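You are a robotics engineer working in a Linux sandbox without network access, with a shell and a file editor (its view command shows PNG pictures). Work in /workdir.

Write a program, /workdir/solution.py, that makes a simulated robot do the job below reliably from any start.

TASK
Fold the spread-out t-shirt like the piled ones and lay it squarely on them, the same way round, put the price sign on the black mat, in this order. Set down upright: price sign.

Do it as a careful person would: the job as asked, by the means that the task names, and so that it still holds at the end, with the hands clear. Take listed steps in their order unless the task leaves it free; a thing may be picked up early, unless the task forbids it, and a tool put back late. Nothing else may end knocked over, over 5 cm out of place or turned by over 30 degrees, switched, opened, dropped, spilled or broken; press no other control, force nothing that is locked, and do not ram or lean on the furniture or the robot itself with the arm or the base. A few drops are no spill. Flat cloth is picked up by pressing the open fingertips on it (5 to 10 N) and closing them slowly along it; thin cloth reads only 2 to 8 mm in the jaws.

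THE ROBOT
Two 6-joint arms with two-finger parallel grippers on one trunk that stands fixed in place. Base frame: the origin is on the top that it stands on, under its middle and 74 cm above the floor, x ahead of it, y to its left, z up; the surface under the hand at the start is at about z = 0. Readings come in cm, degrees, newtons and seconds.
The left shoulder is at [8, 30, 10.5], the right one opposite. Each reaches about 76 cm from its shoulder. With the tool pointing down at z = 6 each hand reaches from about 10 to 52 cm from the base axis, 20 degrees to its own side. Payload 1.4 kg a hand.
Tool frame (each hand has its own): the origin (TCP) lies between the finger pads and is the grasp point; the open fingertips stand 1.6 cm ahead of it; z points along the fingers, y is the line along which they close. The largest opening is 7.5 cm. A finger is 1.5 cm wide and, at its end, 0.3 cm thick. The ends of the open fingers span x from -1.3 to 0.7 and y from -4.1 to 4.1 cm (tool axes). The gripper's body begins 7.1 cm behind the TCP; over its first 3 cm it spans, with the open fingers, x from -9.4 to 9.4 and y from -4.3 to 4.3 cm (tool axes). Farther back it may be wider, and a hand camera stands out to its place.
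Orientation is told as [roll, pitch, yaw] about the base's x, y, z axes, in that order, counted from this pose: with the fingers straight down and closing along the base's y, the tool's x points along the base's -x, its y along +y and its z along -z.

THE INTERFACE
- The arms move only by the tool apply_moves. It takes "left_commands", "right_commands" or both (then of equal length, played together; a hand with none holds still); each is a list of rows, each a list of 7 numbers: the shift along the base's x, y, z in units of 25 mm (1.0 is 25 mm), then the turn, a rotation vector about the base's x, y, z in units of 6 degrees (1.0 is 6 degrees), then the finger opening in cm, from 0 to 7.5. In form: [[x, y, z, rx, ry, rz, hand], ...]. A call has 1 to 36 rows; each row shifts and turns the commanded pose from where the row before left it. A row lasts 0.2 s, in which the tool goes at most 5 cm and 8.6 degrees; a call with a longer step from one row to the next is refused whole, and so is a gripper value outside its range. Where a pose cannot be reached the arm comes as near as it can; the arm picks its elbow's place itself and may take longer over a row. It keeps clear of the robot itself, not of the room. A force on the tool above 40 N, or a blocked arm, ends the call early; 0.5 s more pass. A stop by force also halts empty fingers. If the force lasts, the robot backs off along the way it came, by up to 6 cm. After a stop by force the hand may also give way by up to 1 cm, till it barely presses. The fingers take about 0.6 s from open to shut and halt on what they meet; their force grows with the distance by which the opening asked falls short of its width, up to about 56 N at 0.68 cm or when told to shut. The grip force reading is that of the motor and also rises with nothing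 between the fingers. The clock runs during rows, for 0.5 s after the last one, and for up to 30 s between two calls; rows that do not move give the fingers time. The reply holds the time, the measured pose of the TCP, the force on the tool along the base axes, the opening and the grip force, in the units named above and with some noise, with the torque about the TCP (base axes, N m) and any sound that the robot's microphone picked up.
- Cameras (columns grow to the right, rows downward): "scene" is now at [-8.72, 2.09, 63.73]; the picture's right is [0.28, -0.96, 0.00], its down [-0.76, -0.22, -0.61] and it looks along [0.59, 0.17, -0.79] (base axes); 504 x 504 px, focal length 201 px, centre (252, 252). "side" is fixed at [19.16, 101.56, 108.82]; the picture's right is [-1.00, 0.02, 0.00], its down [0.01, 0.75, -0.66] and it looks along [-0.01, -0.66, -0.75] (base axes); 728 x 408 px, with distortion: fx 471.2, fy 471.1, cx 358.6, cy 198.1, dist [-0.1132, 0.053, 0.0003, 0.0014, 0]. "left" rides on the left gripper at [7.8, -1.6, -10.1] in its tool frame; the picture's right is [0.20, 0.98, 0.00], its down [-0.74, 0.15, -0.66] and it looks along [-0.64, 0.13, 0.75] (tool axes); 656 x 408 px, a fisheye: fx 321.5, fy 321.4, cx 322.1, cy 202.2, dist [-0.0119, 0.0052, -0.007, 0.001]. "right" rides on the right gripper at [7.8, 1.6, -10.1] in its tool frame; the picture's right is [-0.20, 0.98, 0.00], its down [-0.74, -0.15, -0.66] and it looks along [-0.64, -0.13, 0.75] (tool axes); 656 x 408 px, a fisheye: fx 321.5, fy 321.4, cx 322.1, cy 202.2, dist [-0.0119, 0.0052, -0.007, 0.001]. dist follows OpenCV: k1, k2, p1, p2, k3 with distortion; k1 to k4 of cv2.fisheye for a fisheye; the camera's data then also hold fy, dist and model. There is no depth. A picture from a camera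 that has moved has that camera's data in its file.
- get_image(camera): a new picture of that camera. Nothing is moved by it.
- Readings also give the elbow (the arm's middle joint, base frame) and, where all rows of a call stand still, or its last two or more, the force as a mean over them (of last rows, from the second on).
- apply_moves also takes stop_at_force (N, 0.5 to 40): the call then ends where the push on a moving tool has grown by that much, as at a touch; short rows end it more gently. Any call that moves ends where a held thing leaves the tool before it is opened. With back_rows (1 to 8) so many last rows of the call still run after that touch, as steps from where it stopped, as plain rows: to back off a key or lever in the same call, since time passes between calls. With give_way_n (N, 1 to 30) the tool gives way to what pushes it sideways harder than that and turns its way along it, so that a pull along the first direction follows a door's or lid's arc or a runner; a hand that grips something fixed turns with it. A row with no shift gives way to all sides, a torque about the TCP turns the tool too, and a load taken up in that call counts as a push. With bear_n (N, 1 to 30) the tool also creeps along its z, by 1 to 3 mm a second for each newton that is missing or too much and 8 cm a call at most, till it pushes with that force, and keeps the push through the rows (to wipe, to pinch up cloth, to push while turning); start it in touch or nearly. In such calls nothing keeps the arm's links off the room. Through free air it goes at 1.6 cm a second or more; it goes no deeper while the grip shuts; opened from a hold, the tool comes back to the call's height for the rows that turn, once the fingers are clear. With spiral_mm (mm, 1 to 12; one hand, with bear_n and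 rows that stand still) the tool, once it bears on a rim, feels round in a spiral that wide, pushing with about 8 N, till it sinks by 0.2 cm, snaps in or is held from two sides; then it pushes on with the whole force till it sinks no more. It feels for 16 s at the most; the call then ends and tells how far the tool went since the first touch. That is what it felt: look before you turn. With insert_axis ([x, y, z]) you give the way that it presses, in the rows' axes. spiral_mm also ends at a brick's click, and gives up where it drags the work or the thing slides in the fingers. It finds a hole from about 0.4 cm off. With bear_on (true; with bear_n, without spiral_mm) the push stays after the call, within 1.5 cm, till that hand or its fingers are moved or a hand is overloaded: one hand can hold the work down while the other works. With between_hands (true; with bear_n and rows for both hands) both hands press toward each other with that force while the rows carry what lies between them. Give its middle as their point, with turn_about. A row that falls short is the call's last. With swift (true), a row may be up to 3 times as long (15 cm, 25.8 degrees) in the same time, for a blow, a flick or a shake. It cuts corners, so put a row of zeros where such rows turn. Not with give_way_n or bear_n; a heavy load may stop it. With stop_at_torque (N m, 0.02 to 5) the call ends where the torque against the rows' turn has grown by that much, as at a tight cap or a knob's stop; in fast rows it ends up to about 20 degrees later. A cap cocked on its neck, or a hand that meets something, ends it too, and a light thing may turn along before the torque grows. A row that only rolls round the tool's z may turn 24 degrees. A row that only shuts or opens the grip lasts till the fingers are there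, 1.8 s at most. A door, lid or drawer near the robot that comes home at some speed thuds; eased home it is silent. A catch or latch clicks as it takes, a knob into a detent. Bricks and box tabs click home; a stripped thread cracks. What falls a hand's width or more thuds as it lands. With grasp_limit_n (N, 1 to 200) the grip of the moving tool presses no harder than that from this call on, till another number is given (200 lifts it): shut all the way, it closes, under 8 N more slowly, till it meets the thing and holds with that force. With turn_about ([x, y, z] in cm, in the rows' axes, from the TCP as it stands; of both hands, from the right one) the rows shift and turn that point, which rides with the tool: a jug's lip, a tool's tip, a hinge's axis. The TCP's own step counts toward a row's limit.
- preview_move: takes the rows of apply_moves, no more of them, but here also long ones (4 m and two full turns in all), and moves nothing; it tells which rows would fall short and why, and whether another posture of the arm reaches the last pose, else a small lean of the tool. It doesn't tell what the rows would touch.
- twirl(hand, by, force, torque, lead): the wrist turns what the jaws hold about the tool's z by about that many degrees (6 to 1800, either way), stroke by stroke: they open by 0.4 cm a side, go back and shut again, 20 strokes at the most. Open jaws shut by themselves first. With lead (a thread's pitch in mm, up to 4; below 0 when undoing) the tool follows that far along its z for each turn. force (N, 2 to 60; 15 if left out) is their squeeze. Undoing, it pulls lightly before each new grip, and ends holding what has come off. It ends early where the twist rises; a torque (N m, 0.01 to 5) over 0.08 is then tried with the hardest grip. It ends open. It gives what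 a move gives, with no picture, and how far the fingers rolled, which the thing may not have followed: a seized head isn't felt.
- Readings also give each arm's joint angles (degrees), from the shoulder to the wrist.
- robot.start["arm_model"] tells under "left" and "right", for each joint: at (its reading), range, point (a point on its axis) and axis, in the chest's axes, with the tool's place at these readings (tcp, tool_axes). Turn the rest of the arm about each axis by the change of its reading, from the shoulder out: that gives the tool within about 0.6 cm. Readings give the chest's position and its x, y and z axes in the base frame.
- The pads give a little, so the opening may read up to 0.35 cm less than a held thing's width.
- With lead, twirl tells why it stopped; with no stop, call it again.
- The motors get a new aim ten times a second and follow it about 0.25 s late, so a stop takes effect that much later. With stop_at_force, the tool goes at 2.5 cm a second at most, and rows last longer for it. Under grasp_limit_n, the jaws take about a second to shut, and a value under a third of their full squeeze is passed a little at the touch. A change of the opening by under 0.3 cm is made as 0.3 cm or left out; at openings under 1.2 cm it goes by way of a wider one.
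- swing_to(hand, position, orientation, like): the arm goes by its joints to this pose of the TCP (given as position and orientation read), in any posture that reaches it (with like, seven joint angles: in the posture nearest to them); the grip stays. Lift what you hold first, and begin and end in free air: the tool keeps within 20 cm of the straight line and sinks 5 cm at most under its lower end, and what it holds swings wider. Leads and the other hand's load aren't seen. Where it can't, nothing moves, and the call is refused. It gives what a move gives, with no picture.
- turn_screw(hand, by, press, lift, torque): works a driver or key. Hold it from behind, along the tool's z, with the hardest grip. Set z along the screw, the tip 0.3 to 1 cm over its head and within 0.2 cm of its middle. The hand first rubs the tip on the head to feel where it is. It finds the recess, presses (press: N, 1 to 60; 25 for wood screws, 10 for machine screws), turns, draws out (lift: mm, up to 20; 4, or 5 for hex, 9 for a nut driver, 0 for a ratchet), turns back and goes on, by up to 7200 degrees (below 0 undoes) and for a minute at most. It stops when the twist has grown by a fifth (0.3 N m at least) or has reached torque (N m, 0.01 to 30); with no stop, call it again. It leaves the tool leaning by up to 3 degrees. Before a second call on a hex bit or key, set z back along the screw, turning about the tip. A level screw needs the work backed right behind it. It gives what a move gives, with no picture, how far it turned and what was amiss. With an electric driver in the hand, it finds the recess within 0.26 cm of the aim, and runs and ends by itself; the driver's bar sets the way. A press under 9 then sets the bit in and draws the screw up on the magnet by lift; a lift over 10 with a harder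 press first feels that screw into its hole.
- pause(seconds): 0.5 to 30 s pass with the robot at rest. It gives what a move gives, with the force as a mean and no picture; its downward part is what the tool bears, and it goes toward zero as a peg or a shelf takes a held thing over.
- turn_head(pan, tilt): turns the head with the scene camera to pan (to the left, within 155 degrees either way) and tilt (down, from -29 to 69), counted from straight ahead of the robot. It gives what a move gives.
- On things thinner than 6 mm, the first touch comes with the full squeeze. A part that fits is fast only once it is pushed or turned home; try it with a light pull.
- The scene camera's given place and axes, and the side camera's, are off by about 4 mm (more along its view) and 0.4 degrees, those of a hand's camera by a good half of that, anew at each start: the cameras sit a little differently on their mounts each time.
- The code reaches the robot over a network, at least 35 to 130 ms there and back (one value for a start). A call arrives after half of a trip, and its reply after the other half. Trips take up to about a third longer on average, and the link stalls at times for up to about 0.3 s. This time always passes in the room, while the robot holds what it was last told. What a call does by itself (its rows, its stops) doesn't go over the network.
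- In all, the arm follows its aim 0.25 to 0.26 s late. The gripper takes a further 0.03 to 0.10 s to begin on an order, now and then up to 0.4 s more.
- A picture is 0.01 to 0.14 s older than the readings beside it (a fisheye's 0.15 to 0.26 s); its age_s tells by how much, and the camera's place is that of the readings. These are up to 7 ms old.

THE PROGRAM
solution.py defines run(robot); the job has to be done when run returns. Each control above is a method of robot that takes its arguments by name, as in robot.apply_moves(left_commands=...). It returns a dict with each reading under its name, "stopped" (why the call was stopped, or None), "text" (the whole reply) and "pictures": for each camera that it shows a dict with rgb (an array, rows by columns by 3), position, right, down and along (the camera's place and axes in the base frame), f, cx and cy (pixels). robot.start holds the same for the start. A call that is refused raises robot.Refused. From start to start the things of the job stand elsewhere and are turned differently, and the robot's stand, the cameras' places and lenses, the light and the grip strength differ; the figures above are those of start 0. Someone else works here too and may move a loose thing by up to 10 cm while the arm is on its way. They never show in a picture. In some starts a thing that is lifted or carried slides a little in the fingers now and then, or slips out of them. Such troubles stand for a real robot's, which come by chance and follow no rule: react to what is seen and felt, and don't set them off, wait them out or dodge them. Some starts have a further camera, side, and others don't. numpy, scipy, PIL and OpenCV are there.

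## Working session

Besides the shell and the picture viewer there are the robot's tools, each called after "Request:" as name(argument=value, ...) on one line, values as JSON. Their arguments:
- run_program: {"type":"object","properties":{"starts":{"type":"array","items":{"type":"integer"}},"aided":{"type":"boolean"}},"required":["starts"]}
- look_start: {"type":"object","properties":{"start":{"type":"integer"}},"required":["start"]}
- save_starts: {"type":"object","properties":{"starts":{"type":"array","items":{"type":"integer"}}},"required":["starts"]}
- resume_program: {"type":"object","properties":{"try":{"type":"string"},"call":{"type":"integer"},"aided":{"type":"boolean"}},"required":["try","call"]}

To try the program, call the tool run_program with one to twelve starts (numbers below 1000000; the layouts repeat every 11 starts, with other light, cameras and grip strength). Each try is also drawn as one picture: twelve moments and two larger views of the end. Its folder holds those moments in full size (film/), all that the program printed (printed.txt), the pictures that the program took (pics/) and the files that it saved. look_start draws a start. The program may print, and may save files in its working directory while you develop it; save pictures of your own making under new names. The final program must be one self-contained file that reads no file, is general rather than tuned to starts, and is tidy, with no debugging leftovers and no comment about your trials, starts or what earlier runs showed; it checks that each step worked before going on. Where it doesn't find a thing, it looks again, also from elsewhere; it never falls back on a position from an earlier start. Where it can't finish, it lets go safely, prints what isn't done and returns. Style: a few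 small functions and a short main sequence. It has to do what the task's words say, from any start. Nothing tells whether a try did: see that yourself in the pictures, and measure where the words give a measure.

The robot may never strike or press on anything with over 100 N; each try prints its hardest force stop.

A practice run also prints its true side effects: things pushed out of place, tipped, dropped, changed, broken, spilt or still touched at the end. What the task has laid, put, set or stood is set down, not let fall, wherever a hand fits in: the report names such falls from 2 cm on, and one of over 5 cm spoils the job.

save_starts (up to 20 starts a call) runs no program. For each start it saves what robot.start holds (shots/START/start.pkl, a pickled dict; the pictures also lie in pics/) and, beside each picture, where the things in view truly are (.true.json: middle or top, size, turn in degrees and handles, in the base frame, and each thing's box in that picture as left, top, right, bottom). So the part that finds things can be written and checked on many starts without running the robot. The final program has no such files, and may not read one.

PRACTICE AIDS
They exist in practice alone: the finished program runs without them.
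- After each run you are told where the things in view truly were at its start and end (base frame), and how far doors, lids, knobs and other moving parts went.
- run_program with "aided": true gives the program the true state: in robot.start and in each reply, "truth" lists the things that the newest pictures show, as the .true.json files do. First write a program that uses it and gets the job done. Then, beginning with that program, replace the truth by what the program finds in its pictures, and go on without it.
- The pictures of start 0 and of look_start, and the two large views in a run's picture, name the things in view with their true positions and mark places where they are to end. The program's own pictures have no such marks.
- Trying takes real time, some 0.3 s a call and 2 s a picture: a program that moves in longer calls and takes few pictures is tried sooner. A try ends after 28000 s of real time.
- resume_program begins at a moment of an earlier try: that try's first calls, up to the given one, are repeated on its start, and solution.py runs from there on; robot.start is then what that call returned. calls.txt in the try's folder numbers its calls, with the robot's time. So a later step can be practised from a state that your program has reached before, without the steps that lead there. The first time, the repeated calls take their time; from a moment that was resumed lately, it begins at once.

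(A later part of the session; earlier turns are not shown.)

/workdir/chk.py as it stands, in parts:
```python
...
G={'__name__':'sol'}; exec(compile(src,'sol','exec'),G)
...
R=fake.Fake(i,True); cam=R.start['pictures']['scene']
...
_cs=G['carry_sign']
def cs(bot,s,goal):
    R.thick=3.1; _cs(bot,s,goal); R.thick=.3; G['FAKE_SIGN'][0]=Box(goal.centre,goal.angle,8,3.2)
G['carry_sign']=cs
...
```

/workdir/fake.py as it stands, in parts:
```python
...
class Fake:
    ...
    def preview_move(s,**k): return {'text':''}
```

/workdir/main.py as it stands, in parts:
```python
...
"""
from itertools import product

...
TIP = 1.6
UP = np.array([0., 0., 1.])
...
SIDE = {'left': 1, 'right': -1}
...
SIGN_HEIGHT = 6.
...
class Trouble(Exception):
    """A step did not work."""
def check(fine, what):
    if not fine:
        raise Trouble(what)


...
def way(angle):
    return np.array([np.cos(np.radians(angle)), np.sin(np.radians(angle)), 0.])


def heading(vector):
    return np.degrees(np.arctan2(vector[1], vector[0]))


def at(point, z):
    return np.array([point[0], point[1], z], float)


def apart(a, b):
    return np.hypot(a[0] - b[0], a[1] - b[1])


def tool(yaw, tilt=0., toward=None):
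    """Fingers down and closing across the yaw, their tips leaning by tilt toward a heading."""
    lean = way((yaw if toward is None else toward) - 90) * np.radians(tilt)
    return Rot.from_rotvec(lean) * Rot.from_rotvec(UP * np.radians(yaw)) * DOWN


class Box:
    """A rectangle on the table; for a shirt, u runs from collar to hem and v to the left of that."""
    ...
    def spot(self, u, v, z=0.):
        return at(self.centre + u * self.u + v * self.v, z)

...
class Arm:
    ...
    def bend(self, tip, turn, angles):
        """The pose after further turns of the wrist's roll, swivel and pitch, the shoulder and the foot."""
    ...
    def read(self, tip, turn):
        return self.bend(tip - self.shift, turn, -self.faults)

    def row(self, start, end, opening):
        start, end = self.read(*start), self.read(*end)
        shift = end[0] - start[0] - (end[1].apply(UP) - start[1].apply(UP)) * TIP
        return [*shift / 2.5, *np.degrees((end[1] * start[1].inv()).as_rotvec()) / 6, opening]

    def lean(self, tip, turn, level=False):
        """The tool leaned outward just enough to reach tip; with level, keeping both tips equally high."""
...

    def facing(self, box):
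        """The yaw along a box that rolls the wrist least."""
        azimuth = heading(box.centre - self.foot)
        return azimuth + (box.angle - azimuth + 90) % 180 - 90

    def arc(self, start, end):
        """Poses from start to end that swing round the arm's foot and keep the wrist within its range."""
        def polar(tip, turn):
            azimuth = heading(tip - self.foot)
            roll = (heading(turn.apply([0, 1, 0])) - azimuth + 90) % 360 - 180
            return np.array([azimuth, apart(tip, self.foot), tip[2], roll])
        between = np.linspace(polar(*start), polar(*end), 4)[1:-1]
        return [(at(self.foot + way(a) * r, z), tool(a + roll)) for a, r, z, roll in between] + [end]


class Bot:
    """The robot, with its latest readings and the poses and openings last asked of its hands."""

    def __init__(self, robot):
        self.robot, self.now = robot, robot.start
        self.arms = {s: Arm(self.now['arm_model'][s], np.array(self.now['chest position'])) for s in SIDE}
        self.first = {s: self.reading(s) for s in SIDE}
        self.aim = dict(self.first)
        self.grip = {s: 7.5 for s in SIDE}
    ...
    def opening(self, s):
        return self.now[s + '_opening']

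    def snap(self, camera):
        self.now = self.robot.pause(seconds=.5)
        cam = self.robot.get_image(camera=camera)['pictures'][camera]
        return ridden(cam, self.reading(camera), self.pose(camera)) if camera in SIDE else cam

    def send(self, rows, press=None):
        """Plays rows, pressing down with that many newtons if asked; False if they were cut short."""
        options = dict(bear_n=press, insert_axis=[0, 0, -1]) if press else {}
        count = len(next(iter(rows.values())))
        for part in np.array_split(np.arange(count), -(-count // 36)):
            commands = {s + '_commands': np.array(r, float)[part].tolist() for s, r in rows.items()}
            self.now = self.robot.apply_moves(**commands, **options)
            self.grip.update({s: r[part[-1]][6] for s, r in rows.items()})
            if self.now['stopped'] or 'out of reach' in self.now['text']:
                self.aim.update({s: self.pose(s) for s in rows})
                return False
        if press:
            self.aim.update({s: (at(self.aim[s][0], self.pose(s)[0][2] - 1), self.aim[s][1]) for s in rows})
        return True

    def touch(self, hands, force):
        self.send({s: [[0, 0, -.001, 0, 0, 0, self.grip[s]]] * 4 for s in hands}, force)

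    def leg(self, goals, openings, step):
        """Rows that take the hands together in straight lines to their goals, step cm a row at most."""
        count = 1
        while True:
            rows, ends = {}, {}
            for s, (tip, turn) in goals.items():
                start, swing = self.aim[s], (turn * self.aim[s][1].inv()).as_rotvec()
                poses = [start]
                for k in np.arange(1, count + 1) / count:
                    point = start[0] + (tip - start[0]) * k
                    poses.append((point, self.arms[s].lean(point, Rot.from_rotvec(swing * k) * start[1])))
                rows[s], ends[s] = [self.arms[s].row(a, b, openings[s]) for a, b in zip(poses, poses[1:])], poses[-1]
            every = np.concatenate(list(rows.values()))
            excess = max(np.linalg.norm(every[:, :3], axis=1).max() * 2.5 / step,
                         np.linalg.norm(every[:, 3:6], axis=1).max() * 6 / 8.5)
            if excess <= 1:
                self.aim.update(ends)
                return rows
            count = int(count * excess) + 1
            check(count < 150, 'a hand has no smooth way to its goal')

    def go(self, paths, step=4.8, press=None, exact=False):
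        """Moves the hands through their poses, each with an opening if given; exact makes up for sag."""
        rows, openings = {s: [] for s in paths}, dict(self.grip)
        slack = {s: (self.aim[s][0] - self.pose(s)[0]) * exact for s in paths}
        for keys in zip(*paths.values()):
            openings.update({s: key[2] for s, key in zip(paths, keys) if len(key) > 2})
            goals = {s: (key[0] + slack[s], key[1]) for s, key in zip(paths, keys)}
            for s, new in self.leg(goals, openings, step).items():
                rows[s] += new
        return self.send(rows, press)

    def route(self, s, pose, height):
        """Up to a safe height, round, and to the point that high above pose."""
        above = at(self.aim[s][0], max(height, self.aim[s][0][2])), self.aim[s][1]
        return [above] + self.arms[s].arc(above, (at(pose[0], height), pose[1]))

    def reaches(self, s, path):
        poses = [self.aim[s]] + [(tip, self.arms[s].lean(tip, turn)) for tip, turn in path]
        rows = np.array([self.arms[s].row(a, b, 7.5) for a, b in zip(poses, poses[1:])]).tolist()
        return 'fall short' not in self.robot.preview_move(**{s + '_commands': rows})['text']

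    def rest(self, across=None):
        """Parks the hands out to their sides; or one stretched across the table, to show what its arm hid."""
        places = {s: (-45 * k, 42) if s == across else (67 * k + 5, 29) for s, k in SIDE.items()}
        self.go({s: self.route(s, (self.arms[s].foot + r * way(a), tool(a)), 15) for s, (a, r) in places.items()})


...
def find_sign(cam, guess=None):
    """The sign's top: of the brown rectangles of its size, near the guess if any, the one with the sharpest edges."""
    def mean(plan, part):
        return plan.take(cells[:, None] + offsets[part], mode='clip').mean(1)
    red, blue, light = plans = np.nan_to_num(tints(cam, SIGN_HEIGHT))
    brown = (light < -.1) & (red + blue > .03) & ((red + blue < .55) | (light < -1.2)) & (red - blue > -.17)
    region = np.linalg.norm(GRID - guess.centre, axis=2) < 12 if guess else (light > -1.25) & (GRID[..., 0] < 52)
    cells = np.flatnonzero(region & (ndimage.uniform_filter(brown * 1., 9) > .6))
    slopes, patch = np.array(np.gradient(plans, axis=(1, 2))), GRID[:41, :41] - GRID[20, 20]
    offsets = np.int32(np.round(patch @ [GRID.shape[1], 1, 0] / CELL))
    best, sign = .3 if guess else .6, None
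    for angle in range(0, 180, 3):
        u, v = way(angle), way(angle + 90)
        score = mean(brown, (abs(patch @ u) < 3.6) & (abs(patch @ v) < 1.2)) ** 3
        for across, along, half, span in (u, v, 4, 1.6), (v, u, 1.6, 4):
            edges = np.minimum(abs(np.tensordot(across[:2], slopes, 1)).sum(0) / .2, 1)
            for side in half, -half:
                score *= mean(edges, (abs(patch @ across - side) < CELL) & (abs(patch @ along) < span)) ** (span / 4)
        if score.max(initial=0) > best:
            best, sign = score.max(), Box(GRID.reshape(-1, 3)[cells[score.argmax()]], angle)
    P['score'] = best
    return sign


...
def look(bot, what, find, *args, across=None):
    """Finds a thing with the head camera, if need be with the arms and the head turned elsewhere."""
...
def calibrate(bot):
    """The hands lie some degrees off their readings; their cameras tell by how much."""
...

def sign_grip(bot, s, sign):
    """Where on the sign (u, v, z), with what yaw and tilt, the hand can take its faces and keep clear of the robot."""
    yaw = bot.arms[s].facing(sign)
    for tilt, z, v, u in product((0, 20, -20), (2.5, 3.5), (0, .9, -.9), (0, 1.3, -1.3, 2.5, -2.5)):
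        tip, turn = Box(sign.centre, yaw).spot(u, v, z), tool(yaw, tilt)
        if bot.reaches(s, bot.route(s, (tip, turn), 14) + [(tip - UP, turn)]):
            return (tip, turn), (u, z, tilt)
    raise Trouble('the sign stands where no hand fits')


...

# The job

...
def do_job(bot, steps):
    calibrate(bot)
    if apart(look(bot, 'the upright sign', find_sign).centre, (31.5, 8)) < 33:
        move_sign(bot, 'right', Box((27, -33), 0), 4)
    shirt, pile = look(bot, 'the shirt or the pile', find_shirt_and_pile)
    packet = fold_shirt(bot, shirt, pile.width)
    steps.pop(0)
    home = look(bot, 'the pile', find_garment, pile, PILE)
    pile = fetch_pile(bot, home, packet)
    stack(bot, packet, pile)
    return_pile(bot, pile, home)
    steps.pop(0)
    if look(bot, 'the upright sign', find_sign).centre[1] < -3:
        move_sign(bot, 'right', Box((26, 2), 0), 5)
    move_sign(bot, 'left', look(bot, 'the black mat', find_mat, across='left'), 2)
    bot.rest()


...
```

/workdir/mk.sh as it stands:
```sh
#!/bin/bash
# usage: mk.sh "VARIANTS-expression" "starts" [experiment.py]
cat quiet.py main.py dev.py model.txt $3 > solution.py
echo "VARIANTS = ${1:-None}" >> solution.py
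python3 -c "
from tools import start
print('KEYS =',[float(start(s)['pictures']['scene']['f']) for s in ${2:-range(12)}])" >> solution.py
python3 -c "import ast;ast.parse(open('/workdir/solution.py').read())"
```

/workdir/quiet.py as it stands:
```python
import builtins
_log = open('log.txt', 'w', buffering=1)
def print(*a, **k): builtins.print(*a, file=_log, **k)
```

View /workdir/tmp/z.png

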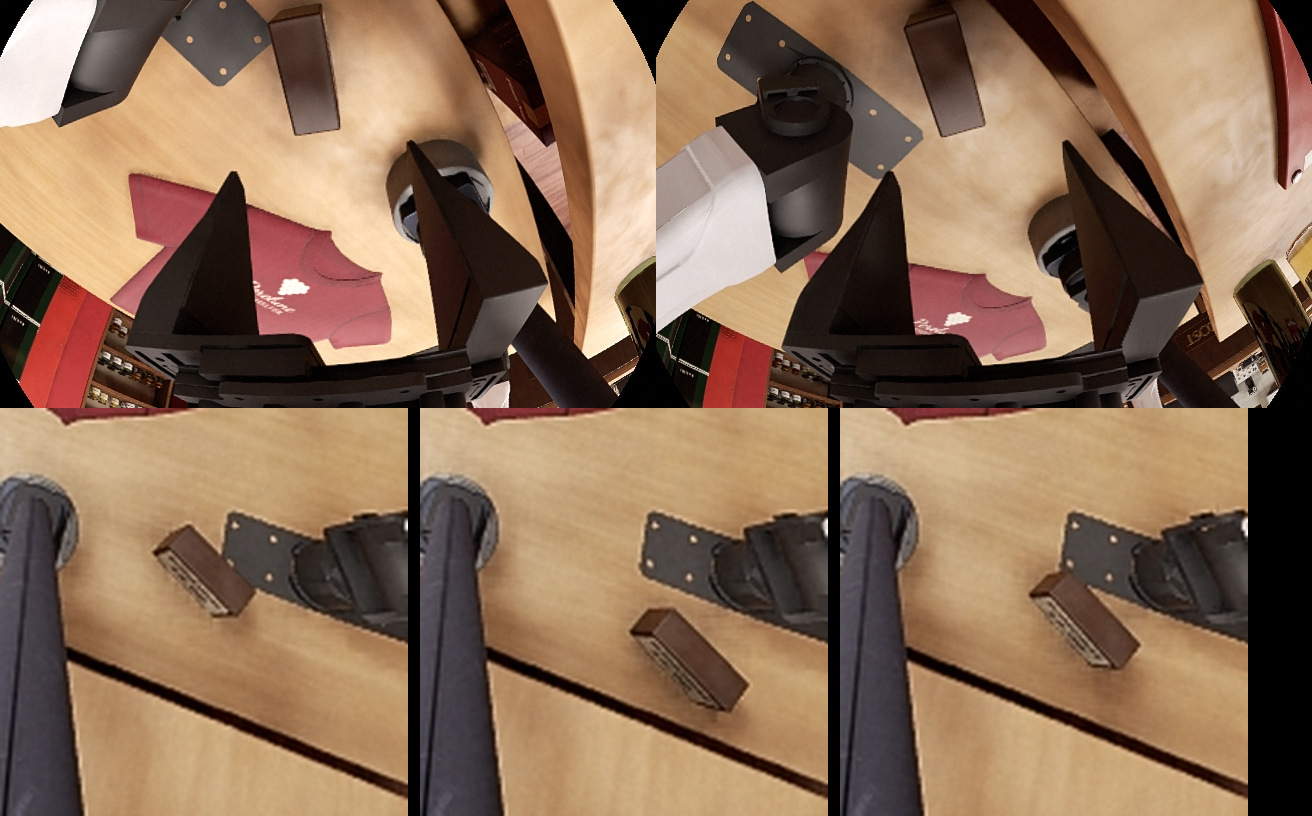

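```bash
cd /workdir && cat > x4.py <<'EOF'

def experiment(robot):
    bot = Bot(robot)
    bot.rest()
    s = 'right'
    arm = bot.arms[s]
    def text(tip, turn, gap=7.5):
        path = bot.route(s, (tip, turn), 14) + [(tip, turn)]
        poses = [bot.aim[s]] + [(t, arm.lean(t, r)) for t, r in path]
        rows = np.array([arm.row(a, b, gap) for a, b in zip(poses, poses[1:])]).tolist()
        return robot.preview_move(**{s + '_commands': rows})['text']
    print(text(np.array([7.8, -9.5, 2.5]), tool(48)))
    print(text(np.array([1, -17, 2.5]), tool(63)))
    print(text(np.array([-1, -20, 2.5]), tool(63)))
    print(text(np.array([2, -12.5, 2.5]), tool(51)))
    for az in (-50, -80):
      for z in (1.5, 2.5, 3.5, 5):
        for name, turn in (('tangent', tool(az + 90)), ('t+20', tool(az + 90, 20)), ('t-20', tool(az + 90, -20)), ('t+40', tool(az + 90, 40)), ('side20', tool(az + 90, 20, az + 180)), ('radial', tool(az + 180)), ('r+30', tool(az + 180, 30)), ('diag', tool(az + 135))):
            out = []
            for gap in (7.5, 5) if z == 2.5 else (7.5,):
                lo, hi = 6., 16.
                for _ in range(5):
                    mid = (lo + hi) / 2
                    if 'fall short' in text(at(way(az) * mid, z), turn, gap): lo = mid
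                    else: hi = mid
                out.append(round(hi, 1))
            print(az, z, name, out)
EOF
./mk.sh "" "range(12)" x4.py
```

```text
(no output)
```

Request:
run_program(starts=[0], aided=true)

```text
start 0: the program ran to its end; ended at 40 s after 405 calls; force stops 0; side effects: none; picture: runs/028_start0/film.png
truly, at the start (base frame, cm): red t-shirt middle [34.5, 12.1, 0.2], its own corners (two of the hem, then the upper outer ends) [[59.9, -0.9, 0.2], [54.9, 32.0, 0.2], [19.4, 35.4, 0.3], [26.9, -14.5, 0.3]], the middle of its top edge [14.4, 9.1, 0.2], 100% lying open; price sign middle [16.4, -16.8, 3.0], turned 103.0 degrees; black mat top [21.0, 47.0, 0.2], turned 90.0 degrees; folded red t-shirt middle [44.2, 52.2, 3.1], turned 91.0 degrees; folded red t-shirt middle [43.1, 52.9, 1.0], turned 89.0 degrees
truly, at the end (base frame, cm): red t-shirt middle [34.5, 12.1, 0.2], its own corners (two of the hem, then the upper outer ends) [[59.9, -0.9, 0.2], [54.9, 32.0, 0.2], [19.4, 35.4, 0.3], [26.9, -14.5, 0.3]], the middle of its top edge [14.4, 9.1, 0.2], 100% lying open; price sign middle [16.4, -16.8, 3.0], turned 103.0 degrees; black mat top [21.0, 47.0, 0.2], turned 90.0 degrees; folded red t-shirt middle [44.2, 52.2, 3.1], turned 91.0 degrees; folded red t-shirt middle [43.1, 52.9, 1.0], turned 89.0 degrees
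```

```bash
cd /workdir && cat runs/028_start0/log.txt | cut -c1-900
```

```text
{'sb': 0.55, 'thin': 0.12, 'h': 12.0, 'back': 13.0, 'run': 12.5, 'hw': 5.5, 'bias': 1.5, 'grab': 2.5, 'sz': 8.5, 'wide': 1.3, 'meet': 22, 'gap': 2.0, 'seg': 4.0, 'pz': 0.8, 'rlean': 25, 'llean': 0, 'sf': 3, 'sv': 4, 'stretch': 1.0, 'lu': 16, 'ru': 14, 'e1': 0, 'e2': 0, 'rt': 25, 'sx': 28.5, 'sa': 0, 'up': 0, 'pp': None, 'fb': 1}
#1 3s rest<experiment |l [15.  58.  14.6] k0 t3 F[1 7 3] g7.51 |r [ 19.8 -55.7  14.7] k0 t2 F[ 2 -6  4] g7.51
every row is in reach
right hand would fall short: row 5 (row 5: the arm would meet the robot's body; short by 3.5 cm and 2.0 degrees; no clear posture reaches the last pose from here)
right hand would fall short: row 5 (row 5: the arm would meet the robot's body; short by 3.6 cm and 3.0 degrees; no clear posture reaches the last pose from here)
every row is in reach
-50 1.5 tangent [10.1]
-50 1.5 t+20 [10.1]
-50 1.5 t-20 [10.1]
-50 1.5 t+40 [10.1]
-50 1.5 side20 [9.1]
-50 1.5 radial [12.2]
-50 1.5 r+30 [6.3]
-50 1.5 diag [13.8]
-50 2.5 tangent [9.8, 9.8]
-50 2.5 t+20 [9.8, 9.8]
-50 2.5 t-20 [9.8, 9.8]
-50 2.5 t+40 [9.8, 9.8]
-50 2.5 side20 [9.1, 9.1]
-50 2.5 radial [11.3, 11.3]
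-50 2.5 r+30 [6.3, 6.3]
-50 2.5 diag [12.9, 12.9]
-50 3.5 tangent [9.8]
-50 3.5 t+20 [9.8]
-50 3.5 t-20 [9.8]
-50 3.5 t+40 [9.8]
-50 3.5 side20 [7.2]
-50 3.5 radial [11.0]
-50 3.5 r+30 [6.3]
-50 3.5 diag [11.9]
-50 5 tangent [8.5]
-50 5 t+20 [8.5]
-50 5 t-20 [8.2]
-50 5 t+40 [9.4]
-50 5 side20 [7.2]
-50 5 radial [10.7]
-50 5 r+30 [6.3]
-50 5 diag [10.7]
-80 1.5 tangent [10.1]
-80 1.5 t+20 [10.7]
-80 1.5 t-20 [10.1]
-80 1.5 t+40 [16.0]
-80 1.5 side20 [9.4]
-80 1.5 radial [16.0]
-80 1.5 r+30 [16.0]
-80 1.5 diag [13.8]
-80 2.5 tangent [10.1, 10.1]
-80 2.5 t+20 [10.7, 10.7]
-80 2.5 t-20 [9.8, 9.8]
-80 2.5 t+40 [16.0, 16.0]
-80 2.5 side20 [9.4, 9.4]
-80 2.5 radial [14.8, 14.8]
-80 2.5 r+30 [16.0, 16.0]
-80 2.5 diag [13.5, 13.5]
-80 3.5 tangent [9.8]
-80 3.5 t+20 [10.4]
-80 3.5 t-20 [9.8]
-80 3.5 t+40 [16.0]
-80 3.5 side20 [8.8]
-80 3.5 radial [14.8]
-80 3.5 r+30 [16.0]
-80 3.5 diag [12.9]
-80 5 tangent [8.5]
-80 5 t+20 [10.4]
-80 5 t-20 [8.2]
-80 5 t+40 [16.0]
-80 5 side20 [7.2]
-80 5 radial [14.1]
-80 5 r+30 [16.0]
-80 5 diag [10.7]
```

```bash
cd /workdir && python3 - <<'EOF'
s=open('main.py').read()
def rep(a,b,n=1):
    global s
    assert s.count(a)==n,(a,s.count(a))
    s=s.replace(a,b)
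rep('''    def row(self, start, end, opening):
        start, end = self.read(*start), self.read(*end)
        shift = end[0] - start[0] - (end[1].apply(UP) - start[1].apply(UP)) * TIP
        return [*shift / 2.5, *np.degrees((end[1] * start[1].inv()).as_rotvec()) / 6, opening]

''','')
rep('''class Bot:''','''def rows_through(poses, opening):
    return [[*(end - start - (after.apply(UP) - before.apply(UP)) * TIP) / 2.5,
             *np.degrees((after * before.inv()).as_rotvec()) / 6, opening]
            for (start, before), (end, after) in zip(poses, poses[1:])]


class Bot:''')
rep("rows[s], ends[s] = [self.arms[s].row(a, b, openings[s]) for a, b in zip(poses, poses[1:])], poses[-1]",
    "rows[s], ends[s] = rows_through([self.arms[s].read(*p) for p in poses], openings[s]), poses[-1]")
a=s.index("    def reaches(self"); b=s.index("    def rest(self")
s=s[:a]+'''    def fits(self, s, tip, turn):
        """Whether the hand can come down to a pose, with a little room between it and the robot."""
        arm = self.arms[s]
        leaned = arm.lean(tip, turn)
        if (leaned * turn.inv()).magnitude() > np.radians(6):
            return False
        path = [self.aim[s]] + self.route(s, (tip, turn), 14) + [(tip, turn)]
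        poses = [arm.read(p, arm.lean(p, r)) for p, r in path]
        poses += [(tip + .7 * way(angle) - UP * .5, arm.lean(tip, turn)) for angle in range(0, 360, 90)]
        rows = np.array(rows_through(poses, 7.5)).tolist()
        return "meet the robot" not in self.robot.preview_move(**{s + '_commands': rows})['text']

'''+s[b:]
rep("def arc(self, start, end):","def arc(self, start, end, tilt=0.):")
rep("tool(a + roll)) for a, r, z, roll in between]","tool(a + roll, tilt)) for a, r, z, roll in between]")
rep('''    def facing(self, box):''','''    def swung(self, pose, azimuth):
        return self.bend(*pose, (0, 0, 0, 0, azimuth - heading(pose[0] - self.foot)))

    def facing(self, box):''')
rep('''    def send(self, rows, press=None):
        """Plays rows, pressing down with that many newtons if asked; False if they were cut short."""
        options = dict(bear_n=press, insert_axis=[0, 0, -1]) if press else {}
''','''    def send(self, rows, press=None, **options):
        """Plays rows, pressing down with that many newtons if asked; False if they were cut short."""
        options.update(dict(bear_n=press, insert_axis=[0, 0, -1]) if press else {})
''')
rep("def go(self, paths, step=4.8, press=None, exact=False):","def go(self, paths, step=4.8, press=None, exact=False, **options):")
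rep("return self.send(rows, press)","return self.send(rows, press, **options)")
rep("axis=2) < 12 if guess","axis=2) < 2.5 if guess")
a=s.index("def sign_grip"); b=s.index("# The job")
s=s[:a]+'''def sign_grips(bot, sign):
    """The ways to take the sign by its faces that keep a hand clear of the robot, the best first."""
    for u, v, z, s, tilt in product((0, 1.3, -1.3), (0, .9, -.9), (2.5, 4), SIDE, (0, 20, -20, 35)):
        yaw = bot.arms[s].facing(sign)
        pose = Box(sign.centre, yaw).spot(u, v, z), tool(yaw, tilt)
        if bot.fits(s, *pose):
            yield s, pose, tilt


def take_sign(bot, sign, s, tip, turn, unseen):
    """Comes down on the sign and shuts the hand; unless told to go unseen, its camera must find the sign still there."""
    bot.go({s: [key + (7.5,) for key in bot.route(s, (tip, turn), 14)]})
    bot.go({s: [(at(tip, SIGN_HEIGHT + 2), turn)]}, 3, exact=True)
    seen = find_sign(bot.snap(s), sign)
    if seen:
        tip = tip + sign.v * np.clip((seen.centre - sign.centre) @ sign.v, -1, 1)
    if (seen or unseen) and bot.go({s: [(tip, turn)]}, 1, exact=True, stop_at_force=12):
        bot.go({s: [(*bot.aim[s], 0)] * 4})
    return 2 < bot.opening(s) < 4.2


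def carry_sign(bot, s, start, tilt, goal):
    """Swings the sign out from beside the robot, carries it low over the table and sets it down at the goal."""
    arm, k, (tip, turn) = bot.arms[s], SIDE[s], start
    path, place = [(tip + UP * 3, turn)], (at(goal.centre, tip[2] + 3), tool(arm.facing(goal), tilt))
    inward = min(-k * heading(tip - arm.foot), 70)
    between = max(-k * heading(goal.centre - arm.foot), inward - 40)
    for pose in arm.swung(path[0], -k * inward), arm.swung(place, -k * between), place:
        path += arm.arc(path[-1], pose, tilt)
    bot.go({s: path}, 3, exact=True)
    if bot.opening(s) > 2:
        bot.go({s: [(at(bot.aim[s][0], tip[2] + .5), bot.aim[s][1])]}, 1, exact=np.array([0, 0, 1]))
        bot.touch([s], 3)


def move_sign(bot, goals, done):
    """Carries the sign to the goal of whichever hand can take it, until it is seen standing where it may."""
    before, misses = None, 0
    for _ in range(8):
        sign = look(bot, 'the upright sign', find_sign, across='left')
        if done(sign.centre):
            return
        misses = misses + 1 if before and apart(sign.centre, before.centre) < 1.5 else 0
        bot.rest()
        grips = list(islice(sign_grips(bot, sign), max(misses, 1)))
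        check(grips, 'the sign stands where no hand fits')
        before, (s, pose, tilt) = sign, grips[-1]
        print('  GRIP', s, pose[0], tilt)
        if take_sign(bot, sign, s, *pose, misses):
            carry_sign(bot, s, pose, tilt, goals[s])
        tip, turn = bot.pose(s)
        bot.go({s: [(tip, turn, gap) for gap in (5, 7.5, 7.5)] + [(at(tip, 14), turn)]}, 2)
    raise Trouble('the sign did not get to its place')


'''+s[b:]
rep("from itertools import product","from itertools import islice, product")
rep('''    if apart(look(bot, 'the upright sign', find_sign).centre, (31.5, 8)) < 33:
        move_sign(bot, 'right', Box((27, -33), 0), 4)
''','''    move_sign(bot, {'left': Box((10, 56), 80), 'right': Box((27, -33), 0)}, lambda place: apart(place, (31.5, 8)) > 33)
''')
rep('''    if look(bot, 'the upright sign', find_sign).centre[1] < -3:
        move_sign(bot, 'right', Box((26, 2), 0), 5)
    move_sign(bot, 'left', look(bot, 'the black mat', find_mat, across='left'), 2)
''','''    mat = look(bot, 'the black mat', find_mat, across='left')
    move_sign(bot, {'left': mat, 'right': Box((26, 2), 115)}, lambda place: apart(place, mat.centre) < 2.2)
''')
open('main.py','w').write(s)
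EOF
cat > x3.py <<'EOF'

def experiment(robot):
    bot = Bot(robot)
    calibrate(bot)
    try:
        move_sign(bot, {'left': Box((10, 56), 80), 'right': Box((27, -33), 0)}, lambda place: apart(place, (31.5, 8)) > 33)
        mat = look(bot, 'the black mat', find_mat, across='left')
        move_sign(bot, {'left': mat, 'right': Box((26, 2), 115)}, lambda place: apart(place, mat.centre) < 2.2)
    except Trouble as t:
        print('Stopped:', t)
EOF
python3 - <<'EOF'
s=open('/workdir/chk.py').read()
s=s.replace("""def cs(bot,s,goal):
    R.thick=3.1; _cs(bot,s,goal);""","""_ts=G['take_sign']
def ts(*a):
    R.thick=3.1; return _ts(*a)
G['take_sign']=ts
def cs(bot,s,a,b,goal):
    _cs(bot,s,a,b,goal);""")
open('/workdir/chk.py','w').write(s)
EOF
python3 chk.py 0 "{}" v | grep -E "sign|err|time" | cut -c1-160; for i in 6 9; do python3 chk.py $i; done; ./mk.sh "" "range(12)" x3.py
```

```text
#27 22s rest<look<move_sign |l [35.7  0.3 15. ] k-0 t13 F[ 0 -1  0] g7.50 |r [ 19.6 -55.6  15. ] k0 t3 F[1 0 0] g7.50
#28 26s rest<move_sign |l [15.  57.6 15. ] k-0 t3 F[ 0 -1  0] g7.50 |r [ 19.6 -55.6  15. ] k0 t3 F[1 0 0] g7.50
#30 31s take_sign<move_sign |l [ 16.7 -16.7  14. ] k-0 t20 F[ 0 -1  0] g7.50
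#31 32s take_sign<move_sign |l [ 16.8 -16.8   8. ] k-0 t20 F[ 0 -1  0] g7.50
#34 34s take_sign<move_sign |l [ 16.8 -16.8   2.5] k-0 t20 F[ 0 -1  0] g7.50
#35 35s take_sign<move_sign |l [ 16.8 -16.8   2.5] k-0 t20 F[ 0 -1  0] g3.10
#36 43s carry_sign<move_sign |l [10.  56.   5.5] k-0 t20 F[ 0 -1  0] g3.10
#37 44s carry_sign<move_sign |l [10. 56.  3.] k-0 t20 F[ 0 -1  0] g3.10
#38 46s touch<carry_sign<move_sign |l [10. 56.  3.] k-0 t20 F[ 0 -1  0] g3.10
#39 48s move_sign |l [10. 56. 15.] k-0 t20 F[ 0 -1  0] g7.50
#40 52s rest<look<move_sign |l [35.7  0.3 16. ] k-0 t13 F[ 0 -1  0] g7.50 |r [ 19.6 -55.6  15. ] k0 t3 F[1 0 0] g7.50
 8 rows err 0.0 right 7 | arms 3.6 upper motor 7 | self 6.1 cam mastfoot right 7 | low 5.9 << #65 122s slide<bring |l [45.5  9.1  2. ] k0 t0 F[ 0 -1  0] g
 21 rows err 0.0 right 20 | arms 3.7 elbow motor 1 | self 8.7 cam upper right 18 | low 16.9 << #67 128s rest<look<bring |l [15.  57.6 16. ] k0 t3 F[ 0 -1  
#129 248s rest<look<move_sign |l [35.7  0.3 16. ] k-0 t13 F[ 0 -1  0] g7.50 |r [ 19.6 -55.6  16. ] k0 t3 F[1 0 0] g7.50
#130 252s rest<move_sign |l [15.  57.6 16. ] k0 t3 F[ 0 -1  0] g7.50 |r [ 19.6 -55.6  16. ] k0 t3 F[1 0 0] g7.50
#132 253s take_sign<move_sign |l [10. 56. 15.] k0 t0 F[ 0 -1  0] g7.50
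#133 254s take_sign<move_sign |l [10. 56.  8.] k0 t0 F[ 0 -1  0] g7.50
#136 256s take_sign<move_sign |l [10.  56.   2.5] k0 t0 F[ 0 -1  0] g7.50
#137 257s take_sign<move_sign |l [10.  56.   2.5] k0 t0 F[ 0 -1  0] g3.10
#138 261s carry_sign<move_sign |l [21.  47.   5.5] k-0 t0 F[ 0 -1  0] g3.10
#139 262s carry_sign<move_sign |l [21. 47.  3.] k-0 t0 F[ 0 -1  0] g3.10
#140 263s touch<carry_sign<move_sign |l [21. 47.  3.] k-0 t0 F[ 0 -1  0] g3.10
#141 266s move_sign |l [21. 47. 15.] k-0 t0 F[ 0 -1  0] g7.50
#142 270s rest<look<move_sign |l [35.7  0.3 16. ] k0 t13 F[ 0 -1  0] g7.50 |r [ 19.6 -55.6  16. ] k0 t3 F[1 0 0] g7.50
#143 274s rest |l [15.  57.6 16. ] k0 t3 F[ 0 -1  0] g7.50 |r [ 19.6 -55.6  16. ] k0 t3 F[1 0 0] g7. time 274
 8 rows err 0.0 right 7 | arms 3.6 upper motor 7 | self 6.1 cam mastfoot right 7 | low 5.9 << #52 91s slide<bring |l [45.5  9.1  2. ] k0 t0 F[ 0 -1 -1] g6
 21 rows err 0.0 right 20 | arms 3.7 elbow motor 1 | self 8.7 cam upper right 18 | low 16.9 << #54 97s rest<look<bring |l [15.  57.6 16. ] k0 t3 F[ 0 -1 -1
 6 rows err 0.0 left 5 | arms 3.7 motor upper 5 | self 6.2 cam mastfoot left 5 | low 10.5 << #123 229s take_sign<move_sign |l [  1.8 -17.    2.5] k2 t4 F
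 4 rows err 0.0 left 1 | arms 3.7 motor upper 0 | self 6.2 cam mastfoot left 1 | low 10.5 << #124 230s take_sign<move_sign |l [  1.8 -17.    2.5] k2 t4 F
 19 rows err 0.0 left 18 | arms -0.2 motor upper 3 | self 7.6 cam mastfoot left 0 | low 13.1 << #125 235s carry_sign<move_sign |l [28.2  6.6  5.5] k0 t0 F[ 
#131 252s rest |l [15.  57.6 16. ] k0 t3 F[ 0 -1 -1] g7.50 |r [ 19.6 -55.6  16. ] k-0 t3 F[0 0 0] g7 time 252
 8 rows err 0.0 right 7 | arms 3.6 upper motor 7 | self 6.1 cam mastfoot right 7 | low 5.9 << #52 92s slide<bring |l [45.5  9.1  2. ] k0 t0 F[0 1 0] g6.00
 21 rows err 0.0 right 20 | arms 3.7 elbow motor 1 | self 8.7 cam upper right 18 | low 16.9 << #54 98s rest<look<bring |l [15.  57.6 16. ] k0 t3 F[0 1 0] g
 3 rows err 0.0 left 2 | arms 3.5 motor upper 2 | self 7.2 cam mast left 0 | low 16.6 << #120 228s take_sign<move_sign |l [  3.5 -14.8   8. ] k-1 t1 
 6 rows err 0.0 left 5 | arms 2.2 motor upper 5 | self 7.7 fing mastfoot left 1 | low 11.2 << #123 230s take_sign<move_sign |l [  3.5 -14.7   2.5] k-0 t0 
 4 rows err 0 | arms 2.2 motor upper 0 | self 99 | low 99.0 << #124 231s take_sign<move_sign |l [  3.5 -14.7   2.5] k-0 t0 
 35 rows err 0.0 left 34 | arms 2.7 motor upper 0 | self 7.7 fing mastfoot left 0 | low 14.2 << #125 239s carry_sign<move_sign |l [21.  47.   5.5] k0 t0 F[0
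#130 252s rest |l [15.  57.6 16. ] k-0 t3 F[0 1 0] g7.50 |r [ 19.6 -55.6  16. ] k0 t3 F[0 0 0] g7.50 time 252
```

```bash
cd /workdir && sed -i "s/return \"meet the robot\" not in/return 'fall short' not in/" main.py && ./mk.sh "" "range(12)" x3.py
```

```text
(no output)
```

Request:
run_program(starts=[0,12,2,14,4,16,17,18,19,9,21,6], aided=true)

```text
start 0: the program ran to its end; ended at 134 s after 85 calls; force stops 0; side effects: none; picture: runs/029_start0/film.png
truly, at the start (base frame, cm): red t-shirt middle [34.5, 12.1, 0.2], its own corners (two of the hem, then the upper outer ends) [[59.9, -0.9, 0.2], [54.9, 32.0, 0.2], [19.4, 35.4, 0.3], [26.9, -14.5, 0.3]], the middle of its top edge [14.4, 9.1, 0.2], 100% lying open; price sign middle [16.4, -16.8, 3.0], turned 103.0 degrees; black mat top [21.0, 47.0, 0.2], turned 90.0 degrees; folded red t-shirt middle [44.2, 52.2, 3.1], turned 91.0 degrees; folded red t-shirt middle [43.1, 52.9, 1.0], turned 89.0 degrees
truly, at the end (base frame, cm): red t-shirt middle [34.5, 12.1, 0.2], its own corners (two of the hem, then the upper outer ends) [[59.9, -0.9, 0.2], [54.9, 32.0, 0.2], [19.4, 35.4, 0.3], [26.9, -14.5, 0.3]], the middle of its top edge [14.4, 9.1, 0.2], 100% lying open; price sign middle [21.0, 47.1, 3.2], turned -90.0 degrees; black mat top [21.0, 47.0, 0.2], turned 90.0 degrees; folded red t-shirt middle [44.2, 52.2, 3.1], turned 91.0 degrees; folded red t-shirt middle [43.1, 52.9, 1.0], turned 89.0 degrees

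start 12: the program ran to its end; ended at 116 s after 75 calls; force stops 0; side effects: none; picture: runs/029_start12/film.png
truly, at the start (base frame, cm): red t-shirt middle [29.6, 3.5, 0.2], its own corners (two of the hem, then the upper outer ends) [[55.4, -8.7, 0.2], [49.3, 24.1, 0.2], [13.7, 26.2, 0.2], [22.9, -23.4, 0.3]], the middle of its top edge [9.7, -0.2, 0.2], 100% lying open; price sign middle [5.8, -14.6, 3.0], turned 131.0 degrees; black mat top [21.0, 47.0, 0.2], turned 90.0 degrees; folded red t-shirt middle [44.2, 52.2, 3.1], turned 91.0 degrees; folded red t-shirt middle [43.1, 52.9, 1.0], turned 89.0 degrees
truly, at the end (base frame, cm): red t-shirt middle [29.6, 3.5, 0.2], its own corners (two of the hem, then the upper outer ends) [[55.4, -8.7, 0.2], [49.3, 24.1, 0.2], [13.7, 26.2, 0.2], [22.9, -23.4, 0.3]], the middle of its top edge [9.7, -0.2, 0.2], 100% lying open; price sign middle [20.7, 46.4, 3.2], turned -90.0 degrees; black mat top [21.0, 47.0, 0.2], turned 90.0 degrees

start 2: the program ran to its end; ended at 101 s after 66 calls; force stops 0; side effects: none; picture: runs/029_start2/film.png
truly, at the start (base frame, cm): red t-shirt middle [31.8, 7.8, 0.2], its own corners (two of the hem, then the upper outer ends) [[55.8, -7.6, 0.2], [54.0, 25.6, 0.2], [19.0, 32.4, 0.3], [21.6, -18.0, 0.3]], the middle of its top edge [11.5, 6.7, 0.2], 100% lying open; price sign middle [10.7, -14.0, 3.0], turned -60.0 degrees; black mat top [21.0, 47.0, 0.2], turned 90.0 degrees; folded red t-shirt middle [44.2, 52.2, 3.1], turned 91.0 degrees; folded red t-shirt middle [43.1, 52.9, 1.0], turned 89.0 degrees
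truly, at the end (base frame, cm): red t-shirt middle [28.0, 50.5, 1.5], its own corners (two of the hem, then the upper outer ends) [[34.7, 26.5, 0.2], [48.5, 44.0, 0.2], [21.5, 56.5, 1.2], [23.3, 46.4, 0.6]], the middle of its top edge [11.6, 62.3, 0.2], 39% lying open; price sign middle [10.2, 56.1, 3.0], turned 81.0 degrees; black mat top [21.0, 47.0, 0.2], turned 90.0 degrees; folded red t-shirt middle [43.7, 55.5, 3.1], turned 65.0 degrees; folded red t-shirt middle [43.2, 56.0, 1.0], turned 63.0 degrees

start 14: the program ran to its end; ended at 88 s after 59 calls; force stops 0; side effects: none; picture: runs/029_start14/film.png
truly, at the start (base frame, cm): red t-shirt middle [35.4, 11.7, 0.2], its own corners (two of the hem, then the upper outer ends) [[59.7, -3.3, 0.2], [57.3, 29.9, 0.2], [22.2, 36.0, 0.3], [25.8, -14.3, 0.3]], the middle of its top edge [15.2, 10.2, 0.2], 100% lying open; price sign middle [2.1, -13.1, 3.0], turned -128.0 degrees; black mat top [21.0, 47.0, 0.2], turned 90.0 degrees; folded red t-shirt middle [44.2, 52.2, 3.1], turned 91.0 degrees; folded red t-shirt middle [43.1, 52.9, 1.0], turned 89.0 degrees
truly, at the end (base frame, cm): red t-shirt middle [35.4, 11.7, 0.2], its own corners (two of the hem, then the upper outer ends) [[59.7, -3.3, 0.2], [57.3, 29.9, 0.2], [22.2, 36.0, 0.3], [25.8, -14.3, 0.3]], the middle of its top edge [15.2, 10.2, 0.2], 100% lying open; price sign middle [20.3, 46.9, 3.2], turned 92.0 degrees; black mat top [21.0, 47.0, 0.2], turned 90.0 degrees

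start 4: the program ran to its end; ended at 118 s after 74 calls; force stops 0; side effects: none; picture: runs/029_start4/film.png
truly, at the start (base frame, cm): red t-shirt middle [33.3, 11.3, 0.2], its own corners (two of the hem, then the upper outer ends) [[58.1, -2.8, 0.2], [54.6, 30.3, 0.2], [19.2, 35.2, 0.3], [24.5, -15.0, 0.3]], the middle of its top edge [13.1, 9.2, 0.2], 100% lying open; price sign middle [7.7, -9.5, 3.0], turned -133.0 degrees; black mat top [21.0, 47.0, 0.2], turned 90.0 degrees; folded red t-shirt middle [44.2, 52.2, 3.1], turned 91.0 degrees; folded red t-shirt middle [43.1, 52.9, 1.0], turned 89.0 degrees
truly, at the end (base frame, cm): red t-shirt middle [33.3, 11.3, 0.2], its own corners (two of the hem, then the upper outer ends) [[58.1, -2.8, 0.2], [54.6, 30.3, 0.2], [19.2, 35.2, 0.3], [24.5, -15.0, 0.3]], the middle of its top edge [13.1, 9.2, 0.2], 100% lying open; price sign middle [20.7, 47.6, 3.2], turned 89.0 degrees; black mat top [21.0, 47.0, 0.2], turned 90.0 degrees

start 16: the program ran to its end; ended at 87 s after 58 calls; force stops 0; side effects: none; picture: runs/029_start16/film.png
truly, at the start (base frame, cm): red t-shirt middle [31.8, 12.5, 0.2], its own corners (two of the hem, then the upper outer ends) [[55.5, -3.4, 0.2], [54.4, 29.8, 0.2], [19.5, 37.3, 0.3], [21.1, -13.1, 0.3]], the middle of its top edge [11.5, 11.8, 0.2], 100% lying open; price sign middle [1.6, -12.9, 3.0], turned -110.0 degrees; black mat top [21.0, 47.0, 0.2], turned 90.0 degrees; folded red t-shirt middle [44.2, 52.2, 3.1], turned 91.0 degrees; folded red t-shirt middle [43.1, 52.9, 1.0], turned 89.0 degrees
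truly, at the end (base frame, cm): red t-shirt middle [31.8, 12.5, 0.2], its own corners (two of the hem, then the upper outer ends) [[55.5, -3.4, 0.2], [54.4, 29.8, 0.2], [19.5, 37.3, 0.3], [21.1, -13.1, 0.3]], the middle of its top edge [11.5, 11.8, 0.2], 100% lying open; price sign middle [21.6, 46.8, 3.2], turned 89.0 degrees; black mat top [21.0, 47.0, 0.2], turned 90.0 degrees

start 17: the program ran to its end; ended at 125 s after 126 calls; force stops 0; side effects: none; picture: runs/029_start17/film.png
truly, at the start (base frame, cm): red t-shirt middle [34.2, 5.0, 0.2], its own corners (two of the hem, then the upper outer ends) [[57.8, -11.1, 0.2], [56.9, 22.2, 0.2], [22.1, 29.9, 0.3], [23.4, -20.5, 0.3]], the middle of its top edge [13.9, 4.5, 0.2], 100% lying open; price sign middle [1.7, -17.4, 3.0], turned -119.0 degrees; black mat top [21.0, 47.0, 0.2], turned 90.0 degrees; folded red t-shirt middle [44.2, 52.2, 3.1], turned 91.0 degrees; folded red t-shirt middle [43.1, 52.9, 1.0], turned 89.0 degrees
truly, at the end (base frame, cm): red t-shirt middle [34.2, 5.0, 0.2], its own corners (two of the hem, then the upper outer ends) [[57.8, -11.1, 0.2], [56.9, 22.2, 0.2], [22.1, 29.9, 0.2], [23.4, -20.5, 0.3]], the middle of its top edge [13.9, 4.5, 0.2], 100% lying open; price sign middle [20.4, 46.1, 3.2], turned 90.0 degrees; black mat top [21.0, 47.0, 0.2], turned 90.0 degrees

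start 18: the program ran to its end; ended at 70 s after 164 calls; force stops 0; side effects: none; picture: runs/029_start18/film.png
truly, at the start (base frame, cm): red t-shirt middle [30.3, 8.9, 0.2], its own corners (two of the hem, then the upper outer ends) [[53.7, -7.5, 0.2], [53.3, 25.8, 0.2], [18.9, 33.9, 0.2], [19.1, -16.4, 0.3]], the middle of its top edge [10.1, 8.7, 0.2], 100% lying open; price sign middle [2.7, -16.4, 3.0], turned 53.0 degrees; black mat top [21.0, 47.0, 0.2], turned 90.0 degrees; folded red t-shirt middle [44.2, 52.2, 3.1], turned 91.0 degrees; folded red t-shirt middle [43.1, 52.9, 1.0], turned 89.0 degrees
truly, at the end (base frame, cm): red t-shirt middle [30.3, 8.9, 0.2], its own corners (two of the hem, then the upper outer ends) [[53.7, -7.5, 0.2], [53.3, 25.8, 0.2], [18.9, 33.9, 0.2], [19.1, -16.4, 0.3]], the middle of its top edge [10.1, 8.7, 0.2], 100% lying open; price sign middle [2.7, -16.4, 3.0], turned 53.0 degrees; black mat top [21.0, 47.0, 0.2], turned 90.0 degrees; folded red t-shirt middle [44.2, 52.2, 3.1], turned 91.0 degrees; folded red t-shirt middle [43.1, 52.9, 1.0], turned 89.0 degrees

start 19: the program ran to its end; ended at 130 s after 85 calls; force stops 0; side effects: none; picture: runs/029_start19/film.png
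truly, at the start (base frame, cm): red t-shirt middle [31.0, 8.1, 0.2], its own corners (two of the hem, then the upper outer ends) [[56.4, -4.9, 0.2], [51.4, 28.0, 0.2], [15.9, 31.4, 0.3], [23.4, -18.5, 0.3]], the middle of its top edge [10.9, 5.1, 0.2], 100% lying open; price sign middle [10.0, -11.1, 3.0], turned 103.0 degrees; black mat top [21.0, 47.0, 0.2], turned 90.0 degrees; folded red t-shirt middle [44.2, 52.2, 3.1], turned 91.0 degrees; folded red t-shirt middle [43.1, 52.9, 1.0], turned 89.0 degrees
truly, at the end (base frame, cm): red t-shirt middle [31.0, 8.1, 0.2], its own corners (two of the hem, then the upper outer ends) [[56.4, -4.9, 0.2], [51.4, 28.0, 0.2], [15.9, 31.4, 0.3], [23.4, -18.5, 0.3]], the middle of its top edge [10.9, 5.1, 0.2], 100% lying open; price sign middle [21.4, 47.0, 3.2], turned -90.0 degrees; black mat top [21.0, 47.0, 0.2], turned 90.0 degrees

start 9: the program ran to its end; ended at 88 s after 75 calls; force stops 0; side effects: none; picture: runs/029_start9/film.png
truly, at the start (base frame, cm): red t-shirt middle [35.3, 10.4, 0.2], its own corners (two of the hem, then the upper outer ends) [[58.7, -5.9, 0.2], [58.1, 27.4, 0.2], [23.4, 35.4, 0.3], [24.3, -15.0, 0.3]], the middle of its top edge [15.0, 10.0, 0.2], 100% lying open; price sign middle [4.0, -15.4, 3.0], turned -16.0 degrees; black mat top [21.0, 47.0, 0.2], turned 90.0 degrees; folded red t-shirt middle [44.2, 52.2, 3.1], turned 91.0 degrees; folded red t-shirt middle [43.1, 52.9, 1.0], turned 89.0 degrees
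truly, at the end (base frame, cm): red t-shirt middle [35.3, 10.4, 0.2], its own corners (two of the hem, then the upper outer ends) [[58.7, -5.9, 0.2], [58.1, 27.4, 0.2], [23.4, 35.4, 0.3], [24.3, -15.0, 0.3]], the middle of its top edge [15.0, 10.0, 0.2], 100% lying open; price sign middle [6.7, -15.0, 3.0], turned -23.0 degrees; black mat top [21.0, 47.0, 0.2], turned 90.0 degrees; folded red t-shirt middle [44.2, 52.2, 3.1], turned 91.0 degrees; folded red t-shirt middle [43.1, 52.9, 1.0], turned 89.0 degrees; house wine bottle middle [-17.0, 15.0, 29.0], turned 180.0 degrees

start 21: the program ran to its end; ended at 89 s after 59 calls; force stops 0; side effects: none; picture: runs/029_start21/film.png
truly, at the start (base frame, cm): red t-shirt middle [34.0, 10.3, 0.2], its own corners (two of the hem, then the upper outer ends) [[58.8, -3.8, 0.2], [55.3, 29.3, 0.2], [19.9, 34.2, 0.3], [25.2, -16.0, 0.3]], the middle of its top edge [13.8, 8.2, 0.2], 100% lying open; price sign middle [0.3, -15.2, 3.0], turned 38.0 degrees; black mat top [21.0, 47.0, 0.2], turned 90.0 degrees; folded red t-shirt middle [44.2, 52.2, 3.1], turned 91.0 degrees; folded red t-shirt middle [43.1, 52.9, 1.0], turned 89.0 degrees
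truly, at the end (base frame, cm): red t-shirt middle [34.0, 10.3, 0.2], its own corners (two of the hem, then the upper outer ends) [[58.8, -3.8, 0.2], [55.3, 29.3, 0.2], [19.9, 34.2, 0.3], [25.2, -16.0, 0.3]], the middle of its top edge [13.8, 8.2, 0.2], 100% lying open; price sign middle [20.2, 46.3, 3.2], turned -89.0 degrees; black mat top [21.0, 47.0, 0.2], turned 90.0 degrees

start 6: the program ran to its end; ended at 100 s after 168 calls; force stops 0; side effects: tee price tipped; picture: runs/029_start6/film.png
truly, at the start (base frame, cm): red t-shirt middle [34.2, 5.0, 0.2], its own corners (two of the hem, then the upper outer ends) [[57.8, -11.1, 0.2], [56.9, 22.2, 0.2], [22.1, 29.9, 0.3], [23.4, -20.5, 0.3]], the middle of its top edge [13.9, 4.5, 0.2], 100% lying open; price sign middle [1.7, -17.4, 3.0], turned -119.0 degrees; black mat top [21.0, 47.0, 0.2], turned 90.0 degrees; folded red t-shirt middle [44.2, 52.2, 3.1], turned 91.0 degrees; folded red t-shirt middle [43.1, 52.9, 1.0], turned 89.0 degrees
truly, at the end (base frame, cm): red t-shirt middle [34.2, 5.0, 0.2], its own corners (two of the hem, then the upper outer ends) [[57.8, -11.1, 0.2], [56.9, 22.2, 0.2], [22.1, 29.9, 0.3], [23.3, -20.4, 0.2]], the middle of its top edge [14.0, 4.4, 0.2], 100% lying open; price sign middle [24.0, -5.5, 1.9], turned -90.0 degrees; black mat top [21.0, 47.0, 0.2], turned 90.0 degrees; folded red t-shirt middle [44.2, 52.2, 3.1], turned 91.0 degrees; folded red t-shirt middle [43.1, 52.9, 1.0], turned 89.0 degrees
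```

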